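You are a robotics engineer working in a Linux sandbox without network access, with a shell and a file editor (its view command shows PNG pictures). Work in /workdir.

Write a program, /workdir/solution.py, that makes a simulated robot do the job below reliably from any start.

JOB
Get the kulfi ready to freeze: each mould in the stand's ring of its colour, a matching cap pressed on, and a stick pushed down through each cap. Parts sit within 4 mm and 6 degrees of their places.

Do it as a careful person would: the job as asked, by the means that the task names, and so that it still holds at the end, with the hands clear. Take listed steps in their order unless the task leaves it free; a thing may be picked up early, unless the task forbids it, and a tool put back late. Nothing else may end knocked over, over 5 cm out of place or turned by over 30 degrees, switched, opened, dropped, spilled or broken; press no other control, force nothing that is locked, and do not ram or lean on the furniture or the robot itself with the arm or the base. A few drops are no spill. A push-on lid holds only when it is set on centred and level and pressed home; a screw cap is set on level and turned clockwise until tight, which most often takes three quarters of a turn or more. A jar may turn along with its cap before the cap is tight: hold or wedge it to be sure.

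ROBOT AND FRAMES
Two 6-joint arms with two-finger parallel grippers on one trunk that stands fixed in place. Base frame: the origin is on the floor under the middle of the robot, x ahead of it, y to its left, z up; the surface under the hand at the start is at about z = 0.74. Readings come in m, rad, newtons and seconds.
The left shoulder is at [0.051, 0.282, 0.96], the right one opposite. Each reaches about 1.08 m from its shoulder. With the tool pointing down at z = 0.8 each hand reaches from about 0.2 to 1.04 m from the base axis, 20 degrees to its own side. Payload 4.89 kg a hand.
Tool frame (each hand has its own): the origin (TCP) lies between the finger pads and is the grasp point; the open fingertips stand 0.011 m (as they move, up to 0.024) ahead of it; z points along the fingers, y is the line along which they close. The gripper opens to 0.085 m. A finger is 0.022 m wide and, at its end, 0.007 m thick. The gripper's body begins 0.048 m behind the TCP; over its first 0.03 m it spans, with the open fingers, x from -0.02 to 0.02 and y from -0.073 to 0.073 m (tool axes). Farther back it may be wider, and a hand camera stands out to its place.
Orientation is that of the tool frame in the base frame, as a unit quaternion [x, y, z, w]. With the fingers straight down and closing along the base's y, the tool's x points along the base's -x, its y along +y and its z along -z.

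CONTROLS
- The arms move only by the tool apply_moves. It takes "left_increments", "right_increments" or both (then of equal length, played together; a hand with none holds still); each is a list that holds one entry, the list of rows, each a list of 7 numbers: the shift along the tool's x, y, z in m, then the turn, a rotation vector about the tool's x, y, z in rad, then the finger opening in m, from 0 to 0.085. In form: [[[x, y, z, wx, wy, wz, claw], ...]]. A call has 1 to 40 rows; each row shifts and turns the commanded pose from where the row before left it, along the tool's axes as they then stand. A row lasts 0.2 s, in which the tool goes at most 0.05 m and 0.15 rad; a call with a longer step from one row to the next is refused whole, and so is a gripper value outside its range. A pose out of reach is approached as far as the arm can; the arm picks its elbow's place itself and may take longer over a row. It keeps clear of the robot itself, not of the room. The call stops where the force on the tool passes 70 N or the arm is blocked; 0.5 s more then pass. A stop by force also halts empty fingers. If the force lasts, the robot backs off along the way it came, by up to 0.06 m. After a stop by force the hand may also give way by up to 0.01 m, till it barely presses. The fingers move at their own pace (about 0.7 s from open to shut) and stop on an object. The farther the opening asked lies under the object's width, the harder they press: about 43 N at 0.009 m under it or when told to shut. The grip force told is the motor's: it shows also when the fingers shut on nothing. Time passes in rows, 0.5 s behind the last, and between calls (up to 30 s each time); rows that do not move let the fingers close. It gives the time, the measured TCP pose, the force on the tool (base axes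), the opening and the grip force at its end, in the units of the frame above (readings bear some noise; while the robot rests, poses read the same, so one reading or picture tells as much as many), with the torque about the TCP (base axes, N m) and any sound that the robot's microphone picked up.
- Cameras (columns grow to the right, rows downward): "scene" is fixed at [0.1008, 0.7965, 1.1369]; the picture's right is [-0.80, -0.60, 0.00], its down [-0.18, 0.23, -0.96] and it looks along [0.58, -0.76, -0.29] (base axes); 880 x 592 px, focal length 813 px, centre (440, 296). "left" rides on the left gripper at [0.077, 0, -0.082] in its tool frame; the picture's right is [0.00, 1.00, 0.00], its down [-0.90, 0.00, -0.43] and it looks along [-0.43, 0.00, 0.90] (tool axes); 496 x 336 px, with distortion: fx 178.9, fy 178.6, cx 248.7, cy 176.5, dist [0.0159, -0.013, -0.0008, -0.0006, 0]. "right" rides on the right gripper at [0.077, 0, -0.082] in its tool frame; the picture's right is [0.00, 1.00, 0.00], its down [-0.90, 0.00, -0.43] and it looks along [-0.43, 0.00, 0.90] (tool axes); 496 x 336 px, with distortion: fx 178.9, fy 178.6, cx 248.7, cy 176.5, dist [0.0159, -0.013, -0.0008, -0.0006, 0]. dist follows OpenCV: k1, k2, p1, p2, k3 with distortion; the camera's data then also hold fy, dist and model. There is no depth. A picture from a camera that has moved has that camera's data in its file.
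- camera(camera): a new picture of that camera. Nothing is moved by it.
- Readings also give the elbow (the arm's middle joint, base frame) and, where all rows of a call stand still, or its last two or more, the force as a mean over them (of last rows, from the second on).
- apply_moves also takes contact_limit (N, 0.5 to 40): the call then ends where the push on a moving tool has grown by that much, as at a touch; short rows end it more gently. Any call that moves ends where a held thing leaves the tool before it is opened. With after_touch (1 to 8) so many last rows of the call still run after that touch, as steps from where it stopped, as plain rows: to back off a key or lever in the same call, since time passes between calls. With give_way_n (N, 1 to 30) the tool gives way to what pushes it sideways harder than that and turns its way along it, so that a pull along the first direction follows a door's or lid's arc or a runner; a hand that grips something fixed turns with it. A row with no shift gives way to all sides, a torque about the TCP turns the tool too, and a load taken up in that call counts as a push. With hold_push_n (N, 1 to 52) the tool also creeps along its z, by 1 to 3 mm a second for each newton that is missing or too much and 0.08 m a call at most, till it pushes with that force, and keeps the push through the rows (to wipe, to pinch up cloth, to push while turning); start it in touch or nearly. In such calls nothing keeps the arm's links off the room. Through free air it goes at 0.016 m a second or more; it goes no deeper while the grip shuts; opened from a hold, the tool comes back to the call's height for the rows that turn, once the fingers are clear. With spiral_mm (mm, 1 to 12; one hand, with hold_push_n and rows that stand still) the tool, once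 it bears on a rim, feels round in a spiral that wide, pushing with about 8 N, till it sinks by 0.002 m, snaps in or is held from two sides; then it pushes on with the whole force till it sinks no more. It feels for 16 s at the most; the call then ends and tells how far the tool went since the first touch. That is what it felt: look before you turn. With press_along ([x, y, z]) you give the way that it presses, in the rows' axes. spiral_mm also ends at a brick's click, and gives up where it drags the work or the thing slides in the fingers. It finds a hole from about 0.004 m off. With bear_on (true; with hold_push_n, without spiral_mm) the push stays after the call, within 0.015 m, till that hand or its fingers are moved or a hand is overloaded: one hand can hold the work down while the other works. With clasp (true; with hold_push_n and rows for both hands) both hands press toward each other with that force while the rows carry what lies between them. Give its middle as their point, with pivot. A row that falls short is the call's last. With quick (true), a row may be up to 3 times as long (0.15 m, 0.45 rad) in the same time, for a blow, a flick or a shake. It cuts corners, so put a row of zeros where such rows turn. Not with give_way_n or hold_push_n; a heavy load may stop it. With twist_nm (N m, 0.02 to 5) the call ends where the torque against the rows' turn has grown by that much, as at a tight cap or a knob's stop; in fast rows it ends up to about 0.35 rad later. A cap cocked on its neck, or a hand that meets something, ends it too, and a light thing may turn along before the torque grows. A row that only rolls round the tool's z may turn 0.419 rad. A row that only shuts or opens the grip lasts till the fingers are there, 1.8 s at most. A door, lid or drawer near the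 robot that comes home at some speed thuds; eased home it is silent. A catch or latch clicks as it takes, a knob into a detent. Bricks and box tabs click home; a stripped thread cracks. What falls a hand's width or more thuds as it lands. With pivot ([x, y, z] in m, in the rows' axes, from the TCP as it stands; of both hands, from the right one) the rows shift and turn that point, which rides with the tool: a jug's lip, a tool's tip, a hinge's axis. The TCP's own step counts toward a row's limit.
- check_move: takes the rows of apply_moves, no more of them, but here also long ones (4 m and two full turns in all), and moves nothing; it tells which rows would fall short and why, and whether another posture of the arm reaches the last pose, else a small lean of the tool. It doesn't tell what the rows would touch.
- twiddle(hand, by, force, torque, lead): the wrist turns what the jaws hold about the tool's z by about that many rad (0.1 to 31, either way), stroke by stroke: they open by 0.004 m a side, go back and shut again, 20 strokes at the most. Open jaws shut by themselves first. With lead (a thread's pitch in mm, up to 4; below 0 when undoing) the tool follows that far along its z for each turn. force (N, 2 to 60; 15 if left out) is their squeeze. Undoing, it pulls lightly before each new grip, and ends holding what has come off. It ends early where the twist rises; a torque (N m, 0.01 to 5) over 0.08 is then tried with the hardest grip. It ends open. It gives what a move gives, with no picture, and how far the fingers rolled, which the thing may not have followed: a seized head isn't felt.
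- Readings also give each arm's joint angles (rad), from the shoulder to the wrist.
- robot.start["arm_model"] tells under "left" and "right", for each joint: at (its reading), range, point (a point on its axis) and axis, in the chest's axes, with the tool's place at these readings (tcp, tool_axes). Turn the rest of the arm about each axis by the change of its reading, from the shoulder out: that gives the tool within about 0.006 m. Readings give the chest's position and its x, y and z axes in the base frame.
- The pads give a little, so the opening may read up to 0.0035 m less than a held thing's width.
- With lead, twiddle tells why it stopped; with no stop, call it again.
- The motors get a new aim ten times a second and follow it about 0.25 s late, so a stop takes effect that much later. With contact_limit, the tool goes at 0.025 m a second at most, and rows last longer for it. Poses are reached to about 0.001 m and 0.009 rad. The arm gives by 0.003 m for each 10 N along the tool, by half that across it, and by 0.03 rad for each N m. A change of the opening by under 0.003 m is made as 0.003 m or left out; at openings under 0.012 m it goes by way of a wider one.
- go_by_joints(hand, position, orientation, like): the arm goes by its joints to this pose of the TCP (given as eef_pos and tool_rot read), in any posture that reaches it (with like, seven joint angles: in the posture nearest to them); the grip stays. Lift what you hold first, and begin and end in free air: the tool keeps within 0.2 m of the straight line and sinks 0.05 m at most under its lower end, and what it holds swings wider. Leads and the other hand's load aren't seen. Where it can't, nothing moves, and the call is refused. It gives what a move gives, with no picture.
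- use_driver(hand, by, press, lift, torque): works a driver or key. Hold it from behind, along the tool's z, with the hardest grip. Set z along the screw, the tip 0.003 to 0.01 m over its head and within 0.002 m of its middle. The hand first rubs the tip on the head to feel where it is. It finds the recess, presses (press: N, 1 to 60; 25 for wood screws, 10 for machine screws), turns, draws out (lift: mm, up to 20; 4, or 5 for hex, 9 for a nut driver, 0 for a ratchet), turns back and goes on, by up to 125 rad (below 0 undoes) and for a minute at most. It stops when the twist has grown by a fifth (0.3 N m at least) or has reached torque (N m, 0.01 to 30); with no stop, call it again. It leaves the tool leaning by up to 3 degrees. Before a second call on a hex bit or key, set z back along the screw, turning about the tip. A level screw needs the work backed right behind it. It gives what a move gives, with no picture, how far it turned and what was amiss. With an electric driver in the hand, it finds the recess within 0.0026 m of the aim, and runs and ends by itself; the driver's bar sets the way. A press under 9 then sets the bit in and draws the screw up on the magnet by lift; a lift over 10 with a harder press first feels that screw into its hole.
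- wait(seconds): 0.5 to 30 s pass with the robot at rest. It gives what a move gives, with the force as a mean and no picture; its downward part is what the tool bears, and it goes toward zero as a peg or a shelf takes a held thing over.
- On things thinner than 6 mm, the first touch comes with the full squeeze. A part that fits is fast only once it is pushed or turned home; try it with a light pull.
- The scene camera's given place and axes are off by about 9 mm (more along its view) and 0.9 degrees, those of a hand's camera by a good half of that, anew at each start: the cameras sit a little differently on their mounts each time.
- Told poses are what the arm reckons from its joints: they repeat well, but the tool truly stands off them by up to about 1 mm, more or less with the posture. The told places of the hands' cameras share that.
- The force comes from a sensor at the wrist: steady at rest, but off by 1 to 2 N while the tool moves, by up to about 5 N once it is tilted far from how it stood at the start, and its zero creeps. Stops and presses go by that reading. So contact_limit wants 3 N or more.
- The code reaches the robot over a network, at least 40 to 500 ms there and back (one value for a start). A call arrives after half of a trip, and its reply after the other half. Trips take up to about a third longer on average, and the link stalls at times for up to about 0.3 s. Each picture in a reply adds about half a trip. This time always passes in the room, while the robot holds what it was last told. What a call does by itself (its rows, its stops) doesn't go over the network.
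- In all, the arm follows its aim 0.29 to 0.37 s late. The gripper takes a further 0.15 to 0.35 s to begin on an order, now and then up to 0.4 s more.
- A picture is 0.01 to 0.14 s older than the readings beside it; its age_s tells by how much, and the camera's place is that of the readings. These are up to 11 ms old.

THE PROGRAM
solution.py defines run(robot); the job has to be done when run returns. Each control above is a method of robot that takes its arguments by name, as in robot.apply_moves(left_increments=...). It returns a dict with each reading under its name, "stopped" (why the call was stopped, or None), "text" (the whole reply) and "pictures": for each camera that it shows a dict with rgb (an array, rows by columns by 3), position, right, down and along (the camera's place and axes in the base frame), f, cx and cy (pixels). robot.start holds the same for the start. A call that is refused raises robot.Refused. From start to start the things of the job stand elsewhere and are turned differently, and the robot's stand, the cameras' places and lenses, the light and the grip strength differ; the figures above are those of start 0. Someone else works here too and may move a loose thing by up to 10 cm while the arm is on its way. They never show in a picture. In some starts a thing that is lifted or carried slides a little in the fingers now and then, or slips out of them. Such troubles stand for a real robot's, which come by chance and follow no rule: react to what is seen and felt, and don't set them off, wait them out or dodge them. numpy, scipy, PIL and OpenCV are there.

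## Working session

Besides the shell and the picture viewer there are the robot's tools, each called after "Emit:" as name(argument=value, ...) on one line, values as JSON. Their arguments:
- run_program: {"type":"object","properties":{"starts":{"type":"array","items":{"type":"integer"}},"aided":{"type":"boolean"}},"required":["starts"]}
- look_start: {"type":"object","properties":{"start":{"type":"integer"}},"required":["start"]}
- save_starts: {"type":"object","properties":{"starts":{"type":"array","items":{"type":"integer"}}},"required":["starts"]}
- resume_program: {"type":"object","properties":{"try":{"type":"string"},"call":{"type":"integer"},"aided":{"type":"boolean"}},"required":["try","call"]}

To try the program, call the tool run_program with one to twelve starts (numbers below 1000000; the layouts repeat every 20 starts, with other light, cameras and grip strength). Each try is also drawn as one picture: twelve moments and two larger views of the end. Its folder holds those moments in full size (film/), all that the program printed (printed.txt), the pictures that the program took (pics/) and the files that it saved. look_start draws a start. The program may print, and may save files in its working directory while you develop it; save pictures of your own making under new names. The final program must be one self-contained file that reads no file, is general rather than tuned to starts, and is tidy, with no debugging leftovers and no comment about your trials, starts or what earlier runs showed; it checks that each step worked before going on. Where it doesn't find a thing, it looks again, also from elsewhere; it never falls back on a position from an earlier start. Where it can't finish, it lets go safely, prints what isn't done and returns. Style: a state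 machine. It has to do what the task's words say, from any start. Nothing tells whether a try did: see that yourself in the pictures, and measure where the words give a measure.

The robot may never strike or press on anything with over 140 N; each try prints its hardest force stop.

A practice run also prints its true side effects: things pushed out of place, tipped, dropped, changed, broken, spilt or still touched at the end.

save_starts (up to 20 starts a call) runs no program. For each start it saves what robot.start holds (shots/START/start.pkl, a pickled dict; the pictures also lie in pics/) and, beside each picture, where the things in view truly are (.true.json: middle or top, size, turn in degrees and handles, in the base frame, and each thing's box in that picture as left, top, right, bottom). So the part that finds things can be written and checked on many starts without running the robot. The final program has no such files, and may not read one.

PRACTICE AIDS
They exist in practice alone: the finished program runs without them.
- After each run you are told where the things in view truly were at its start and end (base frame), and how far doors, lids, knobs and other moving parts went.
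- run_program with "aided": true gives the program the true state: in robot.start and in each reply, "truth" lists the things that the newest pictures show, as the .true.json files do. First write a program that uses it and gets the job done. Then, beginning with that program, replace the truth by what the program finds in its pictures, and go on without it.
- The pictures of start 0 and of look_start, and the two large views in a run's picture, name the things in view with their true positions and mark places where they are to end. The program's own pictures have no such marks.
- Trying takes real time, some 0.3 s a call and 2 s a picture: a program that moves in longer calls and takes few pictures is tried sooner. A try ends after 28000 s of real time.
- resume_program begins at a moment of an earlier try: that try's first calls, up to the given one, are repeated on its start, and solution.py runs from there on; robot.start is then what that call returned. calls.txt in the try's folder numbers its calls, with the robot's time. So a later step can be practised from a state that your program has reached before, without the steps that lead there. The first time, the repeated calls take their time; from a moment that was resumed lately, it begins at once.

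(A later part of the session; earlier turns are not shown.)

```bash
cd /workdir; cat src/b_xparts.py
```

```text
# ------------------------------------------------------------------ the stand

TABLE_HEIGHT = 0.74
PLATE_RISE, PLATE_RADIUS, BASE_RADIUS = 0.078, 0.090, 0.076
RING_PITCH, RING_RADIUS, HOLE_RADIUS = 0.062, 0.0272, 0.0205
MOULD_RADIUS, MOULD_LENGTH, RIM_RISE = 0.022, 0.098, 0.026
FLANGE_RADIUS, FLANGE_TOP, FLANGE_FOOT = 0.0244, -0.024, -0.026
CAP_RADIUS, CAP_SKIRT, CAP_SEAT = 0.0238, 0.0125, 0.0025
BOSS_RADIUS, BORE_RADIUS, BOSS_HEIGHT = 0.007, 0.005, 0.0078
STICK_RADIUS, STICK_LENGTH, STICK_PROUD = 0.003, 0.125, 0.047
HOLDER_FLOOR, HOLDER_TOP, HOLDER_PITCH = 0.008, 0.038, 0.036
EMPTY, FILLED, CAPPED, FINISHED = range(4)
MOULD, CAP, STICK = range(3)
KINDS, LENGTHS = ("mould", "cap", "stick"), (MOULD_LENGTH, CAP_SKIRT, STICK_LENGTH)
USUAL_HEIGHTS = (PLATE_RISE + RIM_RISE, 0.019, HOLDER_FLOOR + STICK_LENGTH)


@dataclass
class Stand:
    """The plate's middle, the bearing of the first ring, and how far each ring has got."""
    centre: np.ndarray
    angle: float
    stages: list = field(default_factory=lambda: [EMPTY] * 6)

    @property
    def table(self):
        return self.centre[2] - PLATE_RISE

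    def rings(self):
        return self.centre + RING_PITCH * level(self.angle + np.arange(6) * np.pi / 3)

    def moved(self, values):
        return Stand(np.array(values[:3]), float(values[3]), self.stages)

    def load(self, k):
        """The drums that stand in ring k."""
        rim = self.rings()[k] + RIM_RISE * UP
        boss = CAP_SEAT + BOSS_HEIGHT
        return [Drum(rim, UP, MOULD_RADIUS, -RIM_RISE, 0), Drum(rim, UP, CAP_RADIUS, CAP_SEAT - CAP_SKIRT, CAP_SEAT),
                Drum(rim, UP, STICK_RADIUS + 0.001, 0, boss + STICK_PROUD)][:self.stages[k]]

    def screens(self):
        """The drums by which the stand hides what lies around it."""
        return [Drum(self.centre, UP, PLATE_RADIUS, -PLATE_RISE, 0)] + [d for k in range(6) for d in self.load(k)]

    def frame(self):
        """The drums that make up the stand itself."""
        return [Drum(self.centre, UP, PLATE_RADIUS, -0.004, 0), Drum(self.centre, UP, 0.01, -PLATE_RISE, 0.023),
                Drum(self.centre, UP, BASE_RADIUS, -PLATE_RISE, 0.005 - PLATE_RISE)]

    def backdrop(self, colour):
        """Drums that cover the rings of this colour."""
        return [Drum(ring, UP, RING_RADIUS + 0.001, -0.002, 0.001) for ring in self.rings()[colour::3]]

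    def parts(self):
        return [self.seated(kind, k) for k, stage in enumerate(self.stages) for kind in range(stage)]

    def seated(self, kind, k):
        """A part as it sits when it is home in ring k."""
        rise = RIM_RISE + (0, CAP_SEAT, CAP_SEAT + BOSS_HEIGHT + STICK_PROUD)[kind]
        return Part(kind, None if kind == STICK else k % 3, self.rings()[k] + rise * UP, UP)

    def shape(self):
        plate = Drum(self.centre, UP, PLATE_RADIUS, -0.004, 0)
        contours, drums = [Contour(circle(self.centre, UP, PLATE_RADIUS, 72), None, (plate,))], []
        for k, ring in enumerate(self.rings()):
            drums += self.load(k)
            contours.append(Contour(circle(ring, UP, RING_RADIUS), k % 3))
        return contours, drums


def fit_stand(view, stand, height_leeway, reaches, screens=()):
    fit = fit_outlines([view], lambda values, _: stand.moved(values).shape(), [*stand.centre, stand.angle],
                       np.array([0.01, 0.01, height_leeway, 0.1]), reaches, screens)
    return stand.moved(fit.values), fit


def find_stand(view, stand, height_leeway=0.0002, screens=()):
    """The stand as this view shows it, wherever it is, or None."""
    grid = Grid()
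    low, seen = grid.lay(view, view.tints, stand.centre[2])
    rings = grid.ring_mean(low, seen, HOLE_RADIUS - 0.002, RING_RADIUS + 0.002)[0]
    loads = grid.ring_mean(*grid.lay(view, view.tints, stand.centre[2] + 0.02), 0, MOULD_RADIUS)[0]
    white = grid.ring_mean(low, seen, 0, 0.032)[0][..., WHITE]
    angles = stand.angle + np.radians(np.arange(-90, 90, 6))
    scores = np.zeros((len(angles), *white.shape), np.float32)
    for score, angle in zip(scores, angles):
        for k, stage in enumerate(stand.stages):
            shift = np.round(RING_PITCH * level(angle + k * np.pi / 3)[:2] / grid.pitch).astype(int)
            response = np.minimum((rings if stage == EMPTY else loads)[..., k % 3], 0.7)
            score += np.roll(response, -shift, (0, 1)) * (0.4 + 0.6 * white) / 4.2
    for _, xy in grid.peaks(scores.max(0), 0.25, 0.03)[:3]:
        angle = angles[scores[:, apart(grid.xy, xy) == 0].argmax()]
        found, fit = fit_stand(view, stand.moved([*xy, stand.centre[2], angle]), height_leeway, (6, 4, 3, 2), screens)
        if fit.support > 0.6 and fit.count > 120:
            return found
    return None


def solve_mount(arm, views, stand):
    """Measure how the camera sits on the hand from views of the stand; the stand, or None."""
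    sights = [(view, find_stand(view, stand, 0.01)) for view in views]
    sights = [(view, view.project(seen.rings()), seen) for view, seen in sights if seen]
    if len(sights) < len(views) - 1:
        return None
    leeway = np.array([0.006, 0.006, 0.012, 0.012, 0.012, 0.012, 0.05, 0.05, 0.0003, 0.3])
    guess = np.array([*np.zeros(6), *sights[-1][2].centre[:2], stand.centre[2], sights[-1][2].angle])

    def model(values, view):
        view.remount(values[:6])
        return stand.moved(values[6:])

    def misses(values):
        gaps = [view.project(model(values, view).rings()) - pixels for view, pixels, _ in sights]
        return np.concatenate([*np.reshape(gaps, (len(gaps), -1)), 0.3 * (values - guess) / leeway])

    rough = least_squares(misses, guess, x_scale=leeway)
    if abs(rough.fun).max() > 2.5:
        return None
    fit = fit_outlines(views, lambda values, view: model(values, view).shape(), rough.x, leeway, (2, 1.5))
    if fit.support < 0.7:
        return None
    arm.mount, stand = fit.values[:6], stand.moved(fit.values[6:])
    plate = np.median([view.sample(view.raw, view.project(circle(stand.centre, UP, 0.025))) for view in views], (0, 1))
    arm.balance = plate.mean() / plate
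    return stand


# ------------------------------------------------------------------ the loose parts

@dataclass(frozen=True, eq=False)
class Part:
    """A part, placed by its head: a mould's rim, a cap's top face, a stick's upper end."""
    kind: int
    colour: int
    head: np.ndarray
    axis: np.ndarray
    fallen: bool = False

    @property
    def name(self):
        return "stick" if self.kind == STICK else f"{COLOURS[self.colour]} {KINDS[self.kind]}"

    @property
    def foot(self):
        return self.head - LENGTHS[self.kind] * self.axis

    @property
    def middle(self):
        return (self.head + self.foot) / 2

    @property
    def tilt(self):
        return np.arccos(np.clip(self.axis[2], -1, 1))

    def placed(self, head, axis):
        return replace(self, head=head, axis=axis)

    def reversed(self):
        return self.placed(self.foot, -self.axis)

    def held_at(self, pose):
        """From the base frame to the frame of a tool at this pose."""
        return self.placed(pose.inner(self.head), pose.r.inv().apply(self.axis))

    def carried_to(self, pose):
        """From the frame of a tool at this pose to the base frame."""
        return self.placed(pose.outer(self.head), pose.r.apply(self.axis))

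    def drums(self):
        sizes = {MOULD: [(MOULD_RADIUS - 0.0005, FLANGE_TOP, 0), (FLANGE_RADIUS, FLANGE_FOOT, FLANGE_TOP)],
                 CAP: [(CAP_RADIUS, -CAP_SKIRT, 0), (BOSS_RADIUS, 0, BOSS_HEIGHT)],
                 STICK: [(STICK_RADIUS, -STICK_LENGTH, 0)]}[self.kind]
        return [Drum(self.head, self.axis, *size) for size in sizes]

    def solids(self):
        """Drums that hold all of the part."""
        steps = [(0.020, -0.05, -0.026), (0.016, -0.074, -0.05), (0.012, -MOULD_LENGTH, -0.074)] * (self.kind == MOULD)
        return self.drums() + [Drum(self.head, self.axis, *step) for step in steps]

    def screens(self):
        """The drums by which the part hides other things, with some margin."""
        return [drum.grown(0.003) for drum in self.solids()]

    def shape(self, backdrop=()):
        """The outline of a mould or cap, save where it lies against a backdrop of its own colour."""
        drums = self.drums()
        body, own = drums[0], [*drums, *backdrop]
        edges = [(0, body.radius)]
        edges += [(FLANGE_TOP, FLANGE_RADIUS), (FLANGE_FOOT, FLANGE_RADIUS)] if self.kind == MOULD else [(body.low, body.radius)]
        contours = [Contour(circle(self.head + h * self.axis, self.axis, r), self.colour, own) for h, r in edges]
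        if self.kind == CAP:
            contours.append(Contour(circle(self.head + BOSS_HEIGHT * self.axis, self.axis, BORE_RADIUS, 24)))
        return contours, drums


def fit_part(views, part, shift, tilt, reaches, screens=(), backdrop=()):
    """A mould or cap fitted to the views; it may lie about `shift` (x, y, z) and `tilt` from the guess."""
    frame = swing(part.axis)

    def placed(values):
        return part.placed(values[:3], frame.apply(unit(np.array([*values[3:], 1.0]))))

    fit = fit_outlines(views, lambda values, _: placed(values).shape(backdrop), [*part.head, 0, 0],
                       np.array([*shift, tilt, tilt]), reaches, screens)
    return placed(fit.values), fit


def wall_tint(view, mould, screens):
    """How much of its colour a slanting view shows where a mould's wall should be."""
    wall = circle(mould.head - 0.003 * mould.axis, mould.axis, MOULD_RADIUS - 0.0018)
    tints = view.sample(view.tints, view.project(wall))[:, mould.colour]
    return np.average(tints, weights=1.001 - blocked(screens, view.place, wall)[0])


def shaft_cover(view, cap):
    """How fully something that rises from a cap's bore hides the cap's colour in a slanting view."""
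    mouth = cap.head + BOSS_HEIGHT * UP
    lanes = np.outer(np.linspace(-0.002, 0.002, 5), unit(np.cross(UP, mouth - view.place)))
    pixels = view.project(mouth + np.linspace(0.003, 0.009, 7)[:, None, None] * UP + lanes)
    return (1 - view.sample(view.tints, pixels)[..., cap.colour]).mean(0).max() * view.sees(pixels).all()


def lay_beside(stand, view, grid, z):
    """A view's tints on the grid, leaving out what the stand hides."""
    tints, seen = grid.lay(view, view.tints[..., :4], z)
    hidden = blocked(stand.screens(), view.place, grid.points(z).reshape(-1, 3))[0]
    return tints, seen * ~hidden.reshape(seen.shape)


def find_discs(views, kind, stand):
    """The upright moulds or caps that the views may show beside the stand, likeliest first."""
    grid = Grid()
    head = stand.table + USUAL_HEIGHTS[kind]
    middle = head - (0.012, 0.006)[kind]
    total, weight = 0.0, 0.0
    for view in views:
        tints, seen = lay_beside(stand, view, grid, middle)
        inside, share = grid.ring_mean(tints, seen, 0, 0.024)
        around = grid.ring_mean(tints, seen, 0.036, 0.044)[0]
        total += (inside - 0.7 * around - 0.7 * around[..., WHITE:]) * share[..., None] ** 2
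        weight += share[..., None] ** 2
    score = total / np.maximum(weight, 0.8) * (apart(grid.xy, stand.centre) > PLATE_RADIUS)[..., None]
    found = []
    for colour in range(3):
        for _, xy in grid.peaks(score[..., colour], 0.22, 0.03)[:8]:
            part, fit = fit_part(views, Part(kind, colour, np.array([*xy, head]), UP), (0.005, 0.005, (0.0003, 0.003)[kind]),
                                 (0.003, 0.1)[kind], (5, 4, 3, 2, 1.5), stand.screens())
            found.append((fit.support * min(1.0, fit.count / 150), part))
    kept = []
    for support, part in sorted(found, key=lambda entry: -entry[0]):
        if support > 0.33 and all(apart(part.head, other.head) > 0.025 for other in kept):
            kept.append(part)
    return kept


def find_lodgers(views, stand):
    """The moulds that stand in rings which are thought to be empty."""
    found, screens = [], [drum for k in range(6) for drum in stand.load(k)]
    for k, colour in product([k for k in range(6) if stand.stages[k] == EMPTY], range(3)):
        mould = replace(stand.seated(MOULD, k), colour=colour)
        tints = [wall_tint(view, mould, screens) for view in views if view.sees(view.project(mould.solids()[0].rims())).all()]
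        if min(tints, default=0) > 0.7:
            found.append(mould)
    return found


def stick_scores(views, grid, head, bed=None):
    """How much each cell looks, in its two best views, like an upright stick ending at `head` (in wood at `bed`)."""
    scores = []
    for view in views:
        side = 0.0065 * unit(np.cross(UP, grid.points(0) - view.place))
        ridges, shown = [], []
        for drop in (-0.016, -0.008, *np.linspace(0.002, 0.065, 8)):
            pixels = [view.project(grid.points(head - drop) + k * side).astype(np.float32) for k in (-1, 0, 1)]
            left, middle, right = (cv2.remap(view.straw, p, None, cv2.INTER_LINEAR) for p in pixels)
            ridges.append(np.tanh(middle - np.maximum(left, right)).clip(-0.3))
            shown.append(view.sees(pixels[1]))
        score = np.mean(ridges[2:], 0) - 0.6 * np.mean(ridges[:2], 0).clip(0)
        if bed is not None:
            score *= grid.ring_mean(*grid.lay(view, view.tints[..., WOOD:], bed), 0.005, 0.011)[0][..., 0]
        oblique = np.clip(apart(grid.xy, view.place) / (view.place[2] - head) / 0.25, 0, 1) * np.all(shown, 0)
        scores.append(oblique * np.sqrt(score.clip(0)))
    return (np.sort(scores, 0)[-2:].prod(0) ** (1 / min(len(views), 2))).astype(np.float32)


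def find_sticks(views, stand):
    """The sticks that stand in a row in their holder, likeliest first."""
    grid, head = Grid(pitch=0.002), stand.table + USUAL_HEIGHTS[STICK]
    score = stick_scores(views, grid, head, stand.table + HOLDER_TOP)
    score *= apart(grid.xy, stand.centre) > PLATE_RADIUS
    votes = cv2.dilate(score, np.ones((3, 3))) ** 4
    best, slots = 0.0, []
    for angle in np.radians(np.arange(0, 180, 1.5)):
        steps = np.round(np.outer(np.arange(6) - 2.5, level(angle)[:2]) * HOLDER_PITCH / grid.pitch).astype(int)
        row = sum(np.roll(votes, -step, (0, 1)) for step in steps)
        if row.max() > best:
            best, slots = row.max(), grid.xy[np.unravel_index(row.argmax(), row.shape)] + steps * grid.pitch
    found = [peak for slot in slots for peak in grid.peaks(score * (apart(grid.xy, slot) < 0.005), 0.4, 0.02)]
    return [Part(STICK, None, np.array([*xy, head]), UP) for _, xy in sorted(found, key=lambda p: -p[0])]


def refine_stick(views, stick):
    """An upright stick measured again near where it is thought to be, and its score."""
    grid = Grid(stick.head[:2] - 0.012, stick.head[:2] + 0.012, 0.0005)
    score = stick_scores(views, grid, stick.head[2])
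    weight = (score - 0.85 * score.max()).clip(0) + 1e-12
    xy = (grid.xy * weight[..., None]).sum((0, 1)) / weight.sum()
    return stick.placed(np.array([*xy, stick.head[2]]), UP), float(score.max())


def held_tip(view, stick):
    """Where a held stick's tip is, seen against the white plate and at the depth expected, or None."""
    tip, shaft = view.project(np.array([stick.foot, stick.foot + 0.02 * stick.axis]))
    along = unit(tip - shaft)
    across = along[::-1] * [1, -1]
    rows, columns = np.arange(-24, 20, 0.25), np.arange(-9, 9.01, 0.25)
    patch = view.sample(view.rgb, tip + rows[:, None, None] * along + columns[:, None] * across)
    yellow = (patch[..., 0] - patch[..., 2]) / np.median(patch)
    radius = STICK_RADIUS * view.focal[0] / np.linalg.norm(stick.foot - view.place)
    half = int(round(4 * radius))
    gap = half + 8
    smooth = gaussian_filter1d(yellow, 3, axis=1, mode="nearest")
    ridge = (smooth[:, gap:-gap] - np.maximum(smooth[:, :-2 * gap], smooth[:, 2 * gap:])).clip(0)
    total = np.cumsum(ridge, 0) / 20
    end = 2 * total[20:-20] - total[:-40] - total[40:]
    row, column = np.add(np.unravel_index(end.argmax(), end.shape), (20, gap))
    if end.max() < 0.1:
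        return None
    slope = gaussian_filter1d(yellow[max(row - 24, 0):row - 6].mean(0), 2, order=1, mode="nearest")
    middle = np.mean([steepest(-sign * slope, columns, column + sign * half) for sign in (-1, 1)])
    profile = yellow[:, abs(columns - middle) <= 1.3].mean(1)
    last = steepest(-gaussian_filter1d(profile, 2, order=1, mode="nearest"), rows, row)
    overhang = radius * (1 - np.linalg.norm(np.cross(unit(stick.foot - view.place), stick.axis)))
    sight = view.sight(tip + (last - overhang) * along + middle * across)
    return view.place + sight * ((stick.foot - view.place) @ stick.axis) / (sight @ stick.axis)


def steepest(slope, places, near):
    """The middle of the slope's peak close to an index."""
    window = slice(max(near - 10, 0), near + 11)
    weight = (slope[window] - 0.5 * slope[window].max()).clip(0) + 1e-12
    return weight @ places[window] / weight.sum()


def find_card(views, stand):
    """Drums that cover the white things which lean back from the table behind the parts."""
    grid = Grid(pitch=0.005)
    layers = [lay_beside(stand, view, grid, stand.table) for view in views]
    seen = np.array([layer[1] for layer in layers]) > 0
    white = np.where(seen, [layer[0][..., WHITE] for layer in layers], 1).min(0) > 0.5
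    white &= (seen.sum(0) > 1) & (grid.xy[..., 0] > stand.centre[0]) & (apart(grid.xy, stand.centre) > PLATE_RADIUS)
    white = cv2.morphologyEx(white.astype(np.uint8), cv2.MORPH_CLOSE, np.ones((5, 5)))
    white = cv2.morphologyEx(white, cv2.MORPH_OPEN, np.ones((5, 5)))
    feet = [grid.xy[white[:, j].argmax(), j] for j in range(0, white.shape[1], 3) if white[:, j].any()]
    return [Drum(np.array([x + 0.012, y, stand.table]), unit(np.array([0.45, 0.0, 1.0])), 0.014, 0, 0.28) for x, y in feet]
```

```bash
cd /workdir; cat src/b_ystrays.py src/c_arm.py
```

```text
# ------------------------------------------------------------------ parts that have fallen

def evolve(rate, middles, axes, shift, turn, rounds=16, brood=120):
    """The best (rating, middle, axis) bred from these poses, with steps that shrink from `shift` and `turn`."""
    dice = np.random.default_rng(0)
    for scale in np.geomspace(1, 0.06, rounds):
        best = np.argsort(-rate(middles, axes))[:brood // 8]
        parents = np.concatenate([best, dice.choice(best, brood)])
        noise = dice.normal(size=(2, len(parents), 3)) * scale * (np.arange(len(parents)) >= len(best))[:, None]
        middles, axes = middles[parents] + shift * noise[0], unit(axes[parents] + turn * noise[1])
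    return float(rate(middles[:1], axes[:1])[0]), middles[0], axes[0]


def directions(count):
    """Unit vectors spread evenly over the sphere, from below to above."""
    height = np.linspace(-1, 1, count)
    return level(2.39996 * np.arange(count)) * np.sqrt(1 - height ** 2)[:, None] + np.outer(height, UP)


class Hunt:
    """A search of some views for one kind of part, lying any way, among the stand and the known parts."""

    def __init__(self, views, kind, colour, stand, parts):
        self.views, self.kind, self.colour, self.stand = tuple(views), kind, colour, stand
        plate, *solids = stand.frame() + [drum for part in parts for drum in part.solids()]
        self.obstacles = Obstacles(solids, stand.table)
        self.tops = [np.where(view.clear, view.cover(drum.grown(0.001) for drum in (plate, *solids)), np.float32(9))
                     for view in views]

    def overlap(self, middles, axes, cores):
        """How deep each pose reaches into other things, by the (place along the axis, radius) of some cores."""
        along, radii = np.transpose(cores)
        return (radii - self.obstacles.distance(middles[:, None] + along[:, None] * axes[:, None])).clip(0).max(1)

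    def visible(self, index, pixels, heights):
        return cv2.remap(self.tops[index], pixels, None, cv2.INTER_NEAREST, borderValue=9) < heights + 0.002

    def volume(self, grid, heights):
        """The mean of the views' clues at each height and cell."""
        total, count = np.zeros((2, len(heights), *grid.xy.shape[:2]), np.float32)
        for index, view in enumerate(self.views):
            clues = self.clues(index)
            for layer, z in enumerate(heights):
                pixels = view.project(grid.points(z)).astype(np.float32)
                seen = self.visible(index, pixels, z)
                total[layer] += seen * cv2.remap(clues, pixels, None, cv2.INTER_LINEAR)
                count[layer] += seen
        return total / (count + 1.5)

    def find(self, low, high):
        """The distinct (rating, part) between two corners of the table, best first; one is a full match."""
        found = []
        for rating, middle, axis in sorted(self.fits(low, high), key=lambda fit: -fit[0]):
            if all(np.linalg.norm(middle - part.middle) > 0.04 for _, part in found):
                found.append((rating, Part(self.kind, self.colour, middle + axis * LENGTHS[self.kind] / 2, axis, True)))
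        return found


class DiscHunt(Hunt):
    """Finds a mould or a cap by how well its silhouette fills the patches of its colour."""
    LEAD, PROOF = 0.08, 0.25
    PROFILES = ((0.049, 0.022), (0.024, 0.0235), (-0.049, 0.008)), ((0.0063, CAP_RADIUS), (-0.0063, CAP_RADIUS))
    CORES = ((0.03, 0.015), (0.01, 0.015), (-0.01, 0.011), (-0.03, 0.007)), ((0.006, 0.001),)

    def __init__(self, views, kind, colour, stand, parts):
        super().__init__(views, kind, colour, stand, parts)
        alike = [drum for part in parts if part.colour == colour for drum in part.screens()]
        alike += [drum.grown(0.001) for drum in stand.backdrop(colour)]
        self.tints = [np.clip(2 * view.tints[..., colour], 0, 1) for view in views]
        self.fresh = [tint * (view.cover(alike) == 0) * view.clear for view, tint in zip(views, self.tints)]

    def clues(self, index):
        return cv2.GaussianBlur(self.fresh[index], (0, 0), 3)

    def rate(self, gains, middles, axes):
        across = unit(np.cross(axes, [0.48, 0.64, 0.6]))
        turns = level(np.arange(14) * np.pi / 7)
        spokes = turns[:, :1] * across[:, None] + turns[:, 1:2] * np.cross(axes, across)[:, None]
        points = np.concatenate([(middles + h * axes)[:, None] + r * spokes for h, r in self.PROFILES[self.kind]], 1)
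        rating = np.zeros(len(axes))
        for view, gain, corner in gains:
            for k, pixels in enumerate(np.round((view.project(points) - corner) * 8).astype(np.int32)):
                inside = cv2.fillConvexPoly(np.zeros(gain.shape, np.uint8), cv2.convexHull(pixels), 1, shift=3)
                rating[k] += cv2.mean(gain, inside)[0] * cv2.countNonZero(inside) / len(gains)
        sunk = (self.stand.table - 0.002 - points[..., 2].min(1)).clip(0)
        return rating - 20 * (sunk + self.overlap(middles, axes, self.CORES[self.kind]))

    def gains(self, middle):
        """For each view, a window that tells what a silhouette around this point gains by covering each pixel."""
        gains, (span, area) = [], ((0.11, 0.0027), (0.065, 0.0018))[self.kind]
        for index, view in enumerate(self.views):
            scale, pixel = view.focal[0] / ((middle - view.place) @ view.axes[:, 2]), view.project(middle)
            if view.sees(pixel):
                corner = np.maximum(pixel - span * scale, 0).astype(int)
                window = tuple(slice(low, int(mid + span * scale)) for low, mid in zip(corner[::-1], pixel[::-1]))
                open_to_view = self.tops[index][window] < middle[2] + 0.01
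                gain = self.fresh[index][window] - (1 - self.tints[index][window]) * open_to_view
                gains.append((view, (gain / (area * scale ** 2)).astype(np.float32), corner))
        return gains

    def fit(self, middle, passes=3):
        axis, spread = UP, 0.15 * LENGTHS[self.kind] + 0.004
        for _ in range(passes):
            gains, jitter = self.gains(middle), np.random.default_rng(0).normal(size=(300, 3)) * spread
            rating, middle, axis = evolve(lambda *poses: self.rate(gains, *poses), np.vstack([middle, middle + jitter]),
                                          np.vstack([axis, directions(300)]), spread, 0.35)
        return rating, middle, axis

    def fits(self, low, high):
        grid, heights = Grid(low, high, 0.005), self.stand.table + np.arange(0.012, 0.125, 0.008)
        volume = self.volume(grid, heights)
        return [self.fit(np.array([*xy, heights[volume[:, apart(grid.xy, xy) == 0].argmax()]]))
                for _, xy in grid.peaks(volume.max(0), 0.25, 0.04, 4)]


def ridge(left, middle, right):
    """How much the colours across a line look like a stick before anything else, from 0 to 1."""
    contrast = np.sqrt(((middle - left) * (middle - right)).mean(-1).clip(0))
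    r, g, b = np.moveaxis(middle, -1, 0)
    straw = np.minimum.reduce([(r - g) / 0.06, (0.4 - r + g) / 0.1, (g - b - 0.6 * (r - g)) / 0.05, (g + 0.55) / 0.25])
    return straw.clip(0, 1) * contrast / (contrast + 0.1)


class StickHunt(Hunt):
    """Finds a stick by the ridge that it draws in each view and that the hunt `before` did not show."""
    LEAD, PROOF = 0.12, 0.3
    ALONG = (np.arange(40) - 19.5) * STICK_LENGTH / 32

    def __init__(self, views, stand, parts, before=None):
        super().__init__(views, STICK, None, stand, parts)
        self.before = before

    def clues(self, index):
        shade, best = self.views[index].shade, 0.0
        for way in level(np.arange(12) * np.pi / 12)[:, :2]:
            brush = cv2.line(np.zeros((11, 11), np.float32), *np.round(5 + np.outer([-5, 5], way)).astype(int).tolist(), 1)
            middle = cv2.filter2D(shade, -1, brush / brush.sum())
            side = np.round(4.2 * way * [1, -1]).astype(int)
            best = np.maximum(best, ridge(np.roll(middle, side, (0, 1)), middle, np.roll(middle, -side, (0, 1))))
        return best.astype(np.float32)

    def ridges(self, middles, axes):
        """For ten stretches of each line, the end ones beyond the stick: the views' ridges summed, and their number."""
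        points, total, count = middles[:, None] + self.ALONG[:, None] * axes[:, None], 0.0, 0.0
        for index, view in enumerate(self.views):
            pixels = view.project(points)
            way = pixels[:, -1:] - pixels[:, :1]
            radius = STICK_RADIUS * view.focal[0] / np.linalg.norm(points - view.place, axis=-1, keepdims=True)
            lines = [(pixels + offset * unit(way)[..., ::-1] * [1, -1]).astype(np.float32)
                     for offset in (-radius - 2.5, -0.8 * radius, 0, 0.8 * radius, radius + 2.5)]
            seen = self.visible(index, lines[2], points[..., 2]).reshape(-1, 10, 4).mean(2) > 0.7
            seen &= np.linalg.norm(way, axis=-1) > 16
            if seen.any():
                left, *inner, right = (cv2.remap(view.shade, line, None, cv2.INTER_LINEAR).reshape(-1, 10, 4, 3).mean(2)
                                       for line in lines)
                marks = ridge(left, np.array(inner), right)
                total = total + seen * (0.7 * marks.max(0) + 0.3 * marks[1])
            count = count + seen
        return total, count

    def rate(self, middles, axes):
        total, count = self.ridges(middles, axes)
        old, old_count = self.before.ridges(middles, axes)
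        marks = (total - count * np.maximum(0.1, old / (old_count + 0.5))) / (count + 1.5)
        lowest = middles[:, 2] - abs(axes[:, 2]) * STICK_LENGTH / 2 - self.stand.table
        afloat = (10 * (lowest - 0.014)).clip(0, 0.25) * (apart(middles, self.stand.centre) > PLATE_RADIUS + 0.03)
        return 2 * marks[:, 1:-1].mean(1) - 0.6 * marks[:, [0, -1]].max(1).clip(0) - 20 * (0.002 - lowest).clip(0) - afloat

    def fits(self, low, high):
        grid, heights, axes = Grid(low, high), self.stand.table + np.arange(0.003, 0.12, 0.004), directions(1600)[800:]
        volume = self.volume(grid, heights) - self.before.volume(grid, heights)
        origin, pitch = np.array([heights[0], *low]), np.array([0.004, grid.pitch, grid.pitch])
        seeds, fits = [], []
        for _, xy in grid.peaks(volume.max(0), 0.05, 0.02, 100):
            point = np.array([*xy, heights[volume[:, apart(grid.xy, xy) == 0].argmax()]])
            line = point + np.linspace(-0.05, 0.05, 25)[:, None, None] * axes
            marks = map_coordinates(volume, np.moveaxis((line[..., [2, 0, 1]] - origin) / pitch, -1, 0), order=1).mean(0)
            seeds.append((marks.max(), point, axes[marks.argmax()]))
        for _, point, axis in sorted(seeds, key=lambda seed: -seed[0]):
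            if len(fits) < 12 and sum(np.linalg.norm(point - fit[1]) < 0.06 for fit in fits) < 4:
                middles = point + np.outer(np.linspace(-0.05, 0.05, 41), axis)
                fits.append(evolve(self.rate, middles, np.tile(axis, (41, 1)), 0.005, 0.08))
        return fits


def bore_shade(views, cap):
    """How much darker the views are at the mouth of a cap's bore than around it."""
    shades = []
    for view in views:
        mouth = cap.head + (BOSS_HEIGHT if (view.place - cap.head) @ cap.axis > 0 else -CAP_SEAT) * cap.axis
        inner, outer = (view.project(circle(mouth, cap.axis, radius, 12)) for radius in (0.002, 0.0075))
        if view.sees(outer).all():
            shades.append(np.percentile(view.sample(view.shade, outer).mean(-1), 30) - view.sample(view.shade, inner).mean())
    return np.mean(shades or [0.0])


# ------------------------------------------------------------------ the arms

FINGERTIP = 0.024


class Arm:
    """One arm with its gripper and camera."""
    HAND, WRIST, SIDE_STEP, LINKS = 0.242, 0.1, 0.133, 0.817
    SWEET_SPOT = unit(np.array([-0.14, 0.0, 1.0]))
    LENS = np.array([0.077, 0.0, -0.082])
    BODY = ((0, 0, -0.075, 0.03), (0, 0, -0.115, 0.045), (0, 0, -0.175, 0.045), (-0.05, 0, -0.095, 0.023),
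            (0.05, 0, -0.11, 0.025), (0.082, 0, -0.095, 0.028))

    def __init__(self, robot, side):
        self.robot, self.side = robot, side
        self.reply = robot.start
        chest = np.array(robot.start["chest position"])
        self.base = chest + np.array(robot.start["arm_model"][side]["point"][0])
        self.aim = self.pose
        self.opening = 0.085
        self.snapped = False
        self.mount = np.zeros(6)
        self.balance = np.ones(3)

    def reading(self, name):
        return np.array(self.reply[f"{self.side}_{name}"])

    @property
    def pose(self):
        return Pose(self.reading("eef_pos"), Rotation.from_quat(self.reading("tool_rot")))

    def outward(self, point):
        return bearing(point - self.base)

    def plane(self, pose):
        """Bearing of the upright plane in which the arm's long links lie."""
        wrist = pose.p + self.HAND * pose.back
        return self.outward(wrist) + np.arcsin(min(1.0, self.SIDE_STEP / apart(wrist, self.base)))

    def heading(self, pose):
        """The tool's heading, counted so that the last joint's stop is never crossed."""
        facing = bearing((swing(pose.back).inv() * pose.r).apply([-1.0, 0.0, 0.0]))
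        return self.plane(pose) + wrap(facing - self.plane(pose))

    def wrist(self, pose):
        """The places of the wrist's three joints, from the hand inward."""
        normal, last = level(self.plane(pose) + np.pi / 2), pose.p + self.HAND * pose.back
        middle = last - self.WRIST * unit(np.cross(normal, pose.back))
        return np.array([last, middle, middle + self.SIDE_STEP * normal])

    def spare(self, pose):
        """How much reach is left at this pose; below zero where it cannot be taken."""
        plane, wrist = self.plane(pose), self.wrist(pose)
        if abs(self.heading(pose) - plane) > 2.8 or abs(level(plane + np.pi / 2) @ pose.back) > 0.85:
            return -1.0
        span = np.linalg.norm(wrist[-1] - self.base)
        off_body = np.hypot(wrist[:, 0], (np.sign(self.base[1]) * wrist[:, 1]).clip(0)) - (0.215, 0.215, 0.14)
        return min(self.LINKS - 0.012 - span, span - 0.3, off_body.min())

    def spheres(self, pose, opening):
        """The middles and the radii of spheres that cover the gripper, its camera and the wrist."""
        half = opening / 2
        tip = FINGERTIP - 7.2 * half ** 2
        finger = np.array([[0.006, half + 0.004, tip - 0.006, 0.006], [-0.006, half + 0.004, tip - 0.006, 0.006],
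                           [0, half + 0.008, tip - 0.024, 0.012], [0, half + 0.014, tip - 0.044, 0.015],
                           [0, 0.036 + 0.45 * half, -0.056, 0.02]])
        hand = np.concatenate([finger, finger * [1, -1, 1, 1], self.BODY])
        return np.concatenate([pose.outer(hand[:, :3]), self.wrist(pose)]), np.append(hand[:, 3], [0.06] * 3)

    def viewpoint(self, target, r, height, through=None):
        """The pose of this attitude and height that shows the target above the fingers, or behind a held point."""
        lens, ray = r.apply(self.LENS), r.apply(self.SWEET_SPOT if through is None else through - self.LENS)
        return Pose(target - lens + ray * (height + lens[2] - target[2]) / ray[2], r)

    def path(self, start, goal, step):
        turn = [self.heading(start), self.heading(goal)]
        tilt = [swing(start.back).as_rotvec(), swing(goal.back).as_rotvec()]
        angle = np.hypot(turn[1] - turn[0], np.linalg.norm(tilt[1] - tilt[0]))
        count = int(max(np.linalg.norm(goal.p - start.p) / step, angle / 0.12)) + 1
        return [Pose(start.p + t * (goal.p - start.p),
                     Rotation.from_rotvec(tilt[0] + t * (tilt[1] - tilt[0]))
                     * attitude(turn[0] + t * (turn[1] - turn[0])))
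                for t in np.arange(1, count + 1) / count]

    def send(self, poses, **options):
        """One call that leads the tool through the poses; why it stopped, if it did."""
        rows, last = [], self.aim
        for pose in poses:
            turn = (last.r.inv() * pose.r).as_rotvec()
            rows.append([*last.inner(pose.p).tolist(), *turn.tolist(), float(self.opening)])
            last = pose
        self.reply = self.robot.apply_moves(**{f"{self.side}_increments": [rows]}, **options)
        self.aim = last
        self.snapped |= "snap" in str(self.reply.get("heard"))
        stopped = self.reply["stopped"]
        if stopped and "left the tool" in stopped:
            self.aim = self.pose
            raise Setback(f"the part slipped out of the {self.side} hand")
        return stopped

    def move(self, *goals, step=0.04):
        """Go through free air along straight legs."""
        if self.spare(goals[-1]) < -0.01:
            raise Setback(f"a goal is out of the {self.side} hand's reach")
        for _ in range(3):
            poses = [self.aim]
            for goal in goals:
                poses += self.path(poses[-1], goal, step)
            poses = poses[1:] + poses[-1:]
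            for first in range(0, len(poses), 40):
                stopped = self.send(poses[first:first + 40])
                if stopped:
                    self.aim = self.pose
                    raise Setback(f"the {self.side} hand was stopped: {stopped}")
            miss, twist = np.linalg.norm(self.pose.p - self.aim.p), (self.pose.r.inv() * self.aim.r).magnitude()
            if miss < 0.0015 and twist < 0.015:
                return
            self.aim, goals = Pose(self.pose.p, self.aim.r if twist < 0.015 else self.pose.r), goals[-1:]
        raise Setback(f"the {self.side} hand fell short of its goal")

    def travel(self, goal, height):
        """Go up to this height, across and down."""
        legs = [self.aim.at_height(height)] * bool(self.aim.p[2] < height - 0.001)
        legs += [goal.at_height(height)] * bool(goal.p[2] < height - 0.001)
        self.move(*legs, goal, step=0.025 if self.holding else 0.04)

    def feel(self, goal, limit):
        """Go straight toward the goal until something pushes back; whether something did."""
        start, way = self.aim.p, goal.p - self.aim.p
        length = np.linalg.norm(way)
        if length < 1e-6 or not self.send(self.path(self.aim, goal, max(0.003, length / 38)), contact_limit=limit):
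            return False
        self.aim = Pose(start + unit(way) * ((self.pose.p - start) @ unit(way)), goal.r)
        return True

    def spiral(self, width):
        """Feel round on a rim for the way in."""
        self.send([self.aim] * 3, hold_push_n=8, spiral_mm=width, press_along=self.aim.r.inv().apply(-UP).tolist())
        self.aim = self.pose

    def trimmed(self, goal, point):
        """The goal, shifted to make up for how far a held point now stands sideways of its aim."""
        return goal.shifted((self.aim.outer(point) - self.pose.outer(point)) * [1, 1, 0])

    def grip(self, opening):
        self.opening = opening
        self.send([self.aim] * 2)

    @property
    def holding(self):
        return self.opening + 0.002 < self.reading("grip_width") < self.opening + 0.016

    def look(self):
        picture = self.robot.camera(camera=self.side)["pictures"][self.side]
        return View(picture, self)
```

```bash
cd /workdir; cat src/d_plan.py
```

```text
# ------------------------------------------------------------------ how to hold a part

@dataclass(frozen=True)
class Hold:
    """A way to pinch a part."""
    lean: float           # of the fingers, against the part's axis
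    depth: float          # of the pinched point, below the part's head
    pad: tuple            # where that point lies between the fingers: tool x and z
    wide: float           # the opening for coming and going
    shut: float
    final: bool = True    # whether the part can go into the stand like this
    probe: float = 0.0    # how far the fingertips feel on for something to rest on
    slack: float = 0.005  # how far short of their place they may come to rest

    @property
    def aslant(self):
        return abs(self.lean) > 0.7

    def pose(self, part, heading):
        r = attitude(heading, self.lean, part.axis)
        return Pose(part.head - self.depth * part.axis - r.apply([self.pad[0], 0.0, self.pad[1]]), r)

    def approach(self, part, heading):
        """The three poses by which the fingers come round the part."""
        pose = self.pose(part, heading)
        if not self.aslant:
            return pose.shifted(0.03 * part.axis), pose.shifted(0.03 * part.axis), pose
        near = pose.shifted(0.014 * unit(pose.back - (pose.back @ part.axis) * part.axis))
        return near.shifted(0.035 * pose.back), near, pose


def corner_hold(lean, depth):
    """A lying stick is pinched by the fingertips' lowest corners, just above what it lies on."""
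    pad = np.sign(lean) * (0.0022 * np.cos(lean) - 0.011), FINGERTIP - 0.0022 * abs(np.sin(lean))
    return Hold(lean, depth, pad, 0.016, 0.0, 0 < lean < 1 and depth < 0.02, 0.007, 0.011)


SLANTS = (0.75, -0.75, 1.15, -1.15, 1.57, -1.57, 2.0, -2.0, 2.35, -2.35)
UPRIGHT_HOLDS = (
    [Hold(lean, 0.010, (0, 0.012), 0.058, 0.038) for lean in (0.0, 0.17, 0.35)],
    [Hold(lean, -0.011 * np.tan(lean), (0, FINGERTIP), 0.028, 0.004, lean == 0, 0.007) for lean in (0.0, 0.15, 0.3)],
    [Hold(lean, 0.015, (0, 0.005), 0.020, 0.0) for lean in (0.0, 0.2, 0.4, 0.6)])
FALLEN_HOLDS = (
    [Hold(lean, 0.008, (0, 0.012), 0.060, 0.038, 0 <= lean < 1) for lean in (0.0, 0.4, 0.6, 0.85, *SLANTS)]
    + [Hold(lean, 0.050, (0, 0.014), 0.046, 0.026, False) for lean in SLANTS[2:]],
    [replace(hold, final=False) for hold in UPRIGHT_HOLDS[CAP]]
    + [Hold(lean, 0.006, (0, 0.016), 0.062, 0.042, False) for lean in (0.0, 0.4, -0.4, *SLANTS)],
    UPRIGHT_HOLDS[STICK] + [corner_hold(lean, depth) for lean in SLANTS[:6] for depth in (0.01, 0.03, 0.05, 0.075, 0.1)])
RESTING_TILTS = np.radians([78, 96]), np.radians([0, 90]), np.radians([90])
HEADROOM, IMPOSSIBLE = 0.016, 1000.0


@dataclass
class Errand:
    """One part on its way to a ring, or else to a free spot from which it can be taken on."""
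    arm: Arm
    part: Part
    hold: Hold
    heading: float
    ring: int
    relay: bool = False
    held: Part = None
    goal: Pose = None
    tries: int = 0
    home: bool = False

    def aim_at(self, place, heading):
        """Set the goal at which the held part has this place."""
        r = attitude(heading, self.hold.lean, place.axis)
        r = r * Rotation.from_rotvec(np.cross(self.held.axis, r.inv().apply(place.axis)))
        self.goal = Pose(place.head - r.apply(self.held.head), r)


# ------------------------------------------------------------------ what is known of the scene

class Scene:
    """The stand, the loose parts and the furniture around them."""
    BEDS = {MOULD: (0.047, PLATE_RISE), STICK: (0.022, HOLDER_TOP)}

    def __init__(self):
        self.stand = Stand(np.array([0.0, 0.0, TABLE_HEIGHT + PLATE_RISE]), 0.5)
        self.loose, self.card, self.beds = [], [], {kind: [] for kind in self.BEDS}
        self.phantoms, self.failed_grasps = [], []
        self.reference = StickHunt([], self.stand, [])

    def others(self, part):
        return [other for other in self.loose if part is None or np.linalg.norm(other.middle - part.middle) > 0.002]

    def lack(self, kind, colour):
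        """How many such parts are still needed and not accounted for."""
        stages = self.stand.stages if colour is None else self.stand.stages[colour::3]
        return sum(stage <= kind for stage in stages) - sum((part.kind, part.colour) == (kind, colour) for part in self.loose)

    def take_stock(self, views, first_kind):
        """List the parts that stand upright, and the rack and the holder that they stand in."""
        found = find_lodgers(views, self.stand) + find_sticks(views, self.stand)
        found += [part for kind in range(first_kind, STICK) for part in find_discs(views, kind, self.stand)]
        self.loose = []
        for part in found:
            doubted = any(part.kind == old.kind and apart(part.head, old.head) < 0.015 for old in self.phantoms)
            self.loose += [part] * (self.lack(part.kind, part.colour) > 0 and not doubted)
        for kind, (radius, top) in self.BEDS.items():
            feet = [np.array([*part.head[:2], self.stand.table]) for part in self.loose if part.kind == kind]
            if sum(all(apart(foot, drum.origin) > 0.01 for drum in self.beds[kind]) for foot in feet) > 1:
                self.beds[kind] = [Drum(foot, UP, radius, 0, top) for foot in feet]
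        if self.lack(STICK, None) == 0:
            self.reference = self.hunt(views, STICK, None)

    def hunt(self, views, kind, colour):
        known = self.stand.parts() + self.loose
        if kind == STICK:
            return StickHunt(views, self.stand, known, self.reference if self.lack(STICK, None) else None)
        return DiscHunt(views, kind, colour, self.stand, known)

    def enter(self, part):
        """List a part that was hunted for; it counts as fallen unless it stands as parts do at the start."""
        part = part.reversed() if part.kind == STICK and part.axis[2] < 0 else part
        usual = self.stand.table + USUAL_HEIGHTS[part.kind]
        if part.tilt < 0.2 and abs(part.head[2] - usual) < 0.01:
            part = part if part.kind == CAP else part.placed(np.array([*part.head[:2], usual]), UP)
            part = replace(part, fallen=False)
        self.loose.append(part)

    def obstacles(self, without=None):
        drums = [drum for part in self.stand.parts() + self.others(without) for drum in part.solids()]
        return Obstacles(drums + self.stand.frame() + self.beds[MOULD] + self.beds[STICK] + self.card, self.stand.table)

    def height(self, held=None):
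        """The TCP's height at which the hand, and what it holds, pass over all the parts."""
        tallest = self.stand.table + USUAL_HEIGHTS[STICK]
        if FINISHED in self.stand.stages:
            tallest = self.stand.seated(STICK, 0).head[2]
        return tallest + HEADROOM + max(0.03, np.linalg.norm([held.head, held.foot], axis=1).max() if held else 0.0)

    def lookout(self, arm, r, held):
        """The pose from which a held part and the stand are measured; a stick's tip lies before the plate's middle."""
        return arm.viewpoint(self.stand.centre, r, self.height(held), held.foot if held.kind == STICK else None)

    def free_spot(self, part):
        """A place on the bare table before the stand, with room for the hand."""
        obstacles = self.obstacles(part)
        spots = [np.array([max(self.stand.centre[0] - back, 0.38), y, self.stand.table])
                 for back in (0.21, 0.26) for y in (0.05, -0.05, 0.15, -0.15)]
        return max(spots, key=lambda spot: min(obstacles.distance(spot), 0.11))

    def way_out(self, part):
        """The level shift that draws a part out from under the plate."""
        rims = np.concatenate([drum.rims() for drum in part.solids()])
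        under = rims[rims[:, 2] < self.stand.centre[2] - 0.005]
        shifts = np.outer(np.arange(0, 0.15, 0.005), level(bearing(part.middle - self.stand.centre)))
        return next((s for s in shifts if (apart(under + s, self.stand.centre) > PLATE_RADIUS + 0.008).all()), shifts[-1])


# ------------------------------------------------------------------ planning

class Planner:
    """Chooses which hand takes which part, and how."""

    def __init__(self, scene, arms):
        self.scene, self.arms = scene, arms

    def cost(self, arm, part, hold, heading, obstacles, in_stand=False, leeway=0.0):
        """How awkward it is for this arm to hold the part where it is."""
        scene, (far, near, pose) = self.scene, hold.approach(part, heading)
        failures = sum(np.linalg.norm(pose.p - old.p) < 0.012 and (old.r.inv() * pose.r).magnitude() < 0.4
                       for old in scene.failed_grasps)
        if pose.back[2] < 0.53 or (part.fallen and failures > 1):
            return IMPOSSIBLE
        held = part.held_at(pose)
        visits = [pose, pose.at_height(scene.height(held))] + [scene.lookout(arm, pose.r, held)] * in_stand
        spare = min(arm.spare(visit) for visit in visits)
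        if spare < -leeway:
            return IMPOSSIBLE
        shifts = [np.zeros(3)]
        if part.fallen:
            shifts = [0.005 * unit(near.p - pose.p), near.p - pose.p, *(far.p - pose.p + np.outer(np.arange(7) * 0.02, UP))]
        middles, radii = arm.spheres(pose, hold.wide)
        room = obstacles.room(middles + np.array(shifts)[:, None], radii).min(0)
        if room.min() < 0.001:
            return IMPOSSIBLE
        cost = ((1 - room / 0.022).clip(0) ** 2).sum() + max(0, 1 - spare / 0.04) ** 2 + np.arccos(min(pose.back[2], 1))
        cost += 0.1 * (arm.heading(pose) - arm.outward(pose.p)) ** 2
        in_line = [abs(np.sin(heading - scene.stand.angle - k * np.pi / 3)) < 0.25
                   for k, stage in enumerate(scene.stand.stages) if stage == FINISHED and in_stand and hold.lean > 0.1]
        return cost + 2 * (failures + any(in_line))

    def best_heading(self, arm, part, hold, obstacles, **options):
        """(cost, heading) of the best way round to use this hold."""
        headings = (bearing(part.axis) if part.tilt > 0.3 else arm.outward(part.head)) + np.radians(np.arange(-180, 180, 15))
        return min((self.cost(arm, part, hold, heading, obstacles, **options), heading) for heading in headings)

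    def best_take(self, arm, part, hold):
        """(cost, heading, part) of the best way to take a part; either end of a fallen stick may serve as its head."""
        ends, obstacles = [part] + [part.reversed()] * (part.fallen and part.kind == STICK), self.scene.obstacles(part)
        return min(((*self.best_heading(arm, end, hold, obstacles), end) for end in ends), key=lambda take: take[0])

    def best_put(self, arm, kind, k, hold, leeway=0.0):
        """(cost, heading) of the best way to put a part into ring k."""
        seated = self.scene.stand.seated(kind, k)
        return self.best_heading(arm, seated, hold, self.scene.obstacles(seated), in_stand=True, leeway=leeway)

    def best_rest(self, arm, part, hold):
        """(cost, heading, place) of the best way to lay a part down, reckoned a little above a free spot."""
        spot, obstacles, rests = self.scene.free_spot(part) + 0.006 * UP, self.scene.obstacles(part), []
        for tilt, side in product(RESTING_TILTS[part.kind], (1, -1)):
            axis = np.array([0.0, side * np.sin(tilt), np.cos(tilt)])
            place = Part(part.kind, part.colour, axis * LENGTHS[part.kind] / 2, axis, bool(tilt))
            place = place.placed(place.head + spot - min(drum.rims()[:, 2].min() for drum in place.solids()) * UP, axis)
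            cost, heading = self.best_heading(arm, place, hold, obstacles)
            rests.append((cost + 6 * tilt * (part.kind == CAP), heading, place))
        return min(rests, key=lambda rest: rest[0])

    def direct_errand(self, parts, holds, rings, busy, setbacks):
        """The easiest errand of a plan that serves as many rings as can be, or None."""
        costs, errands, kind = np.full((len(rings), len(parts)), IMPOSSIBLE), {}, parts[0].kind
        for arm, hold in product(self.arms, [hold for hold in holds if hold.final]):
            takes = [self.best_take(arm, part, hold) for part in parts]
            for i, k in enumerate(rings):
                put = self.best_put(arm, kind, k, hold)[0] + (arm not in busy)
                for j, (take, heading, part) in enumerate(takes):
                    if part.colour in (None, k % 3) and take + put < costs[i, j]:
                        costs[i, j], errands[i, j] = take + put, Errand(arm, part, hold, heading, k)
        pairs = [pair for pair in zip(*linear_sum_assignment(costs)) if pair in errands]
        return errands.get(min(pairs, key=lambda pair: costs[pair] + setbacks[kind, rings[pair[0]]], default=None))

    def relay_errand(self, parts, holds, rings):
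        """An errand that brings a part to a free spot, where it can be taken better, or None."""
        best, errand = IMPOSSIBLE, None
        for part, arm, hold in product(parts, self.arms, holds):
            wanted = [k for k in rings if part.colour in (None, k % 3)]
            if wanted and (part.fallen or (part.kind == CAP and apart(part.head, self.scene.free_spot(part)) > 0.12)):
                take, heading, end = self.best_take(arm, part, hold)
                if take < best and (cost := take + self.best_rest(arm, end, hold)[0]) < best:
                    best, errand = cost, Errand(arm, end, hold, heading, wanted[0], relay=True)
        return errand

    def next_errand(self, kind, rings, busy, setbacks):
        """What to do next: first the fallen parts, then those in a ring by chance, then the rest."""
        parts = [part for part in self.scene.loose if part.kind == kind]
        upright = [part for part in parts if not part.fallen]
        lodgers = [part for part in upright if apart(part.head, self.scene.stand.centre) < PLATE_RADIUS]
        for group, holds in (([part for part in parts if part.fallen], FALLEN_HOLDS[kind]),
                             (lodgers, UPRIGHT_HOLDS[kind]), (upright, UPRIGHT_HOLDS[kind])):
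            errand = group and (self.direct_errand(group, holds, rings, busy, setbacks) or self.relay_errand(group, holds, rings))
            if errand:
                return errand
        return None
```

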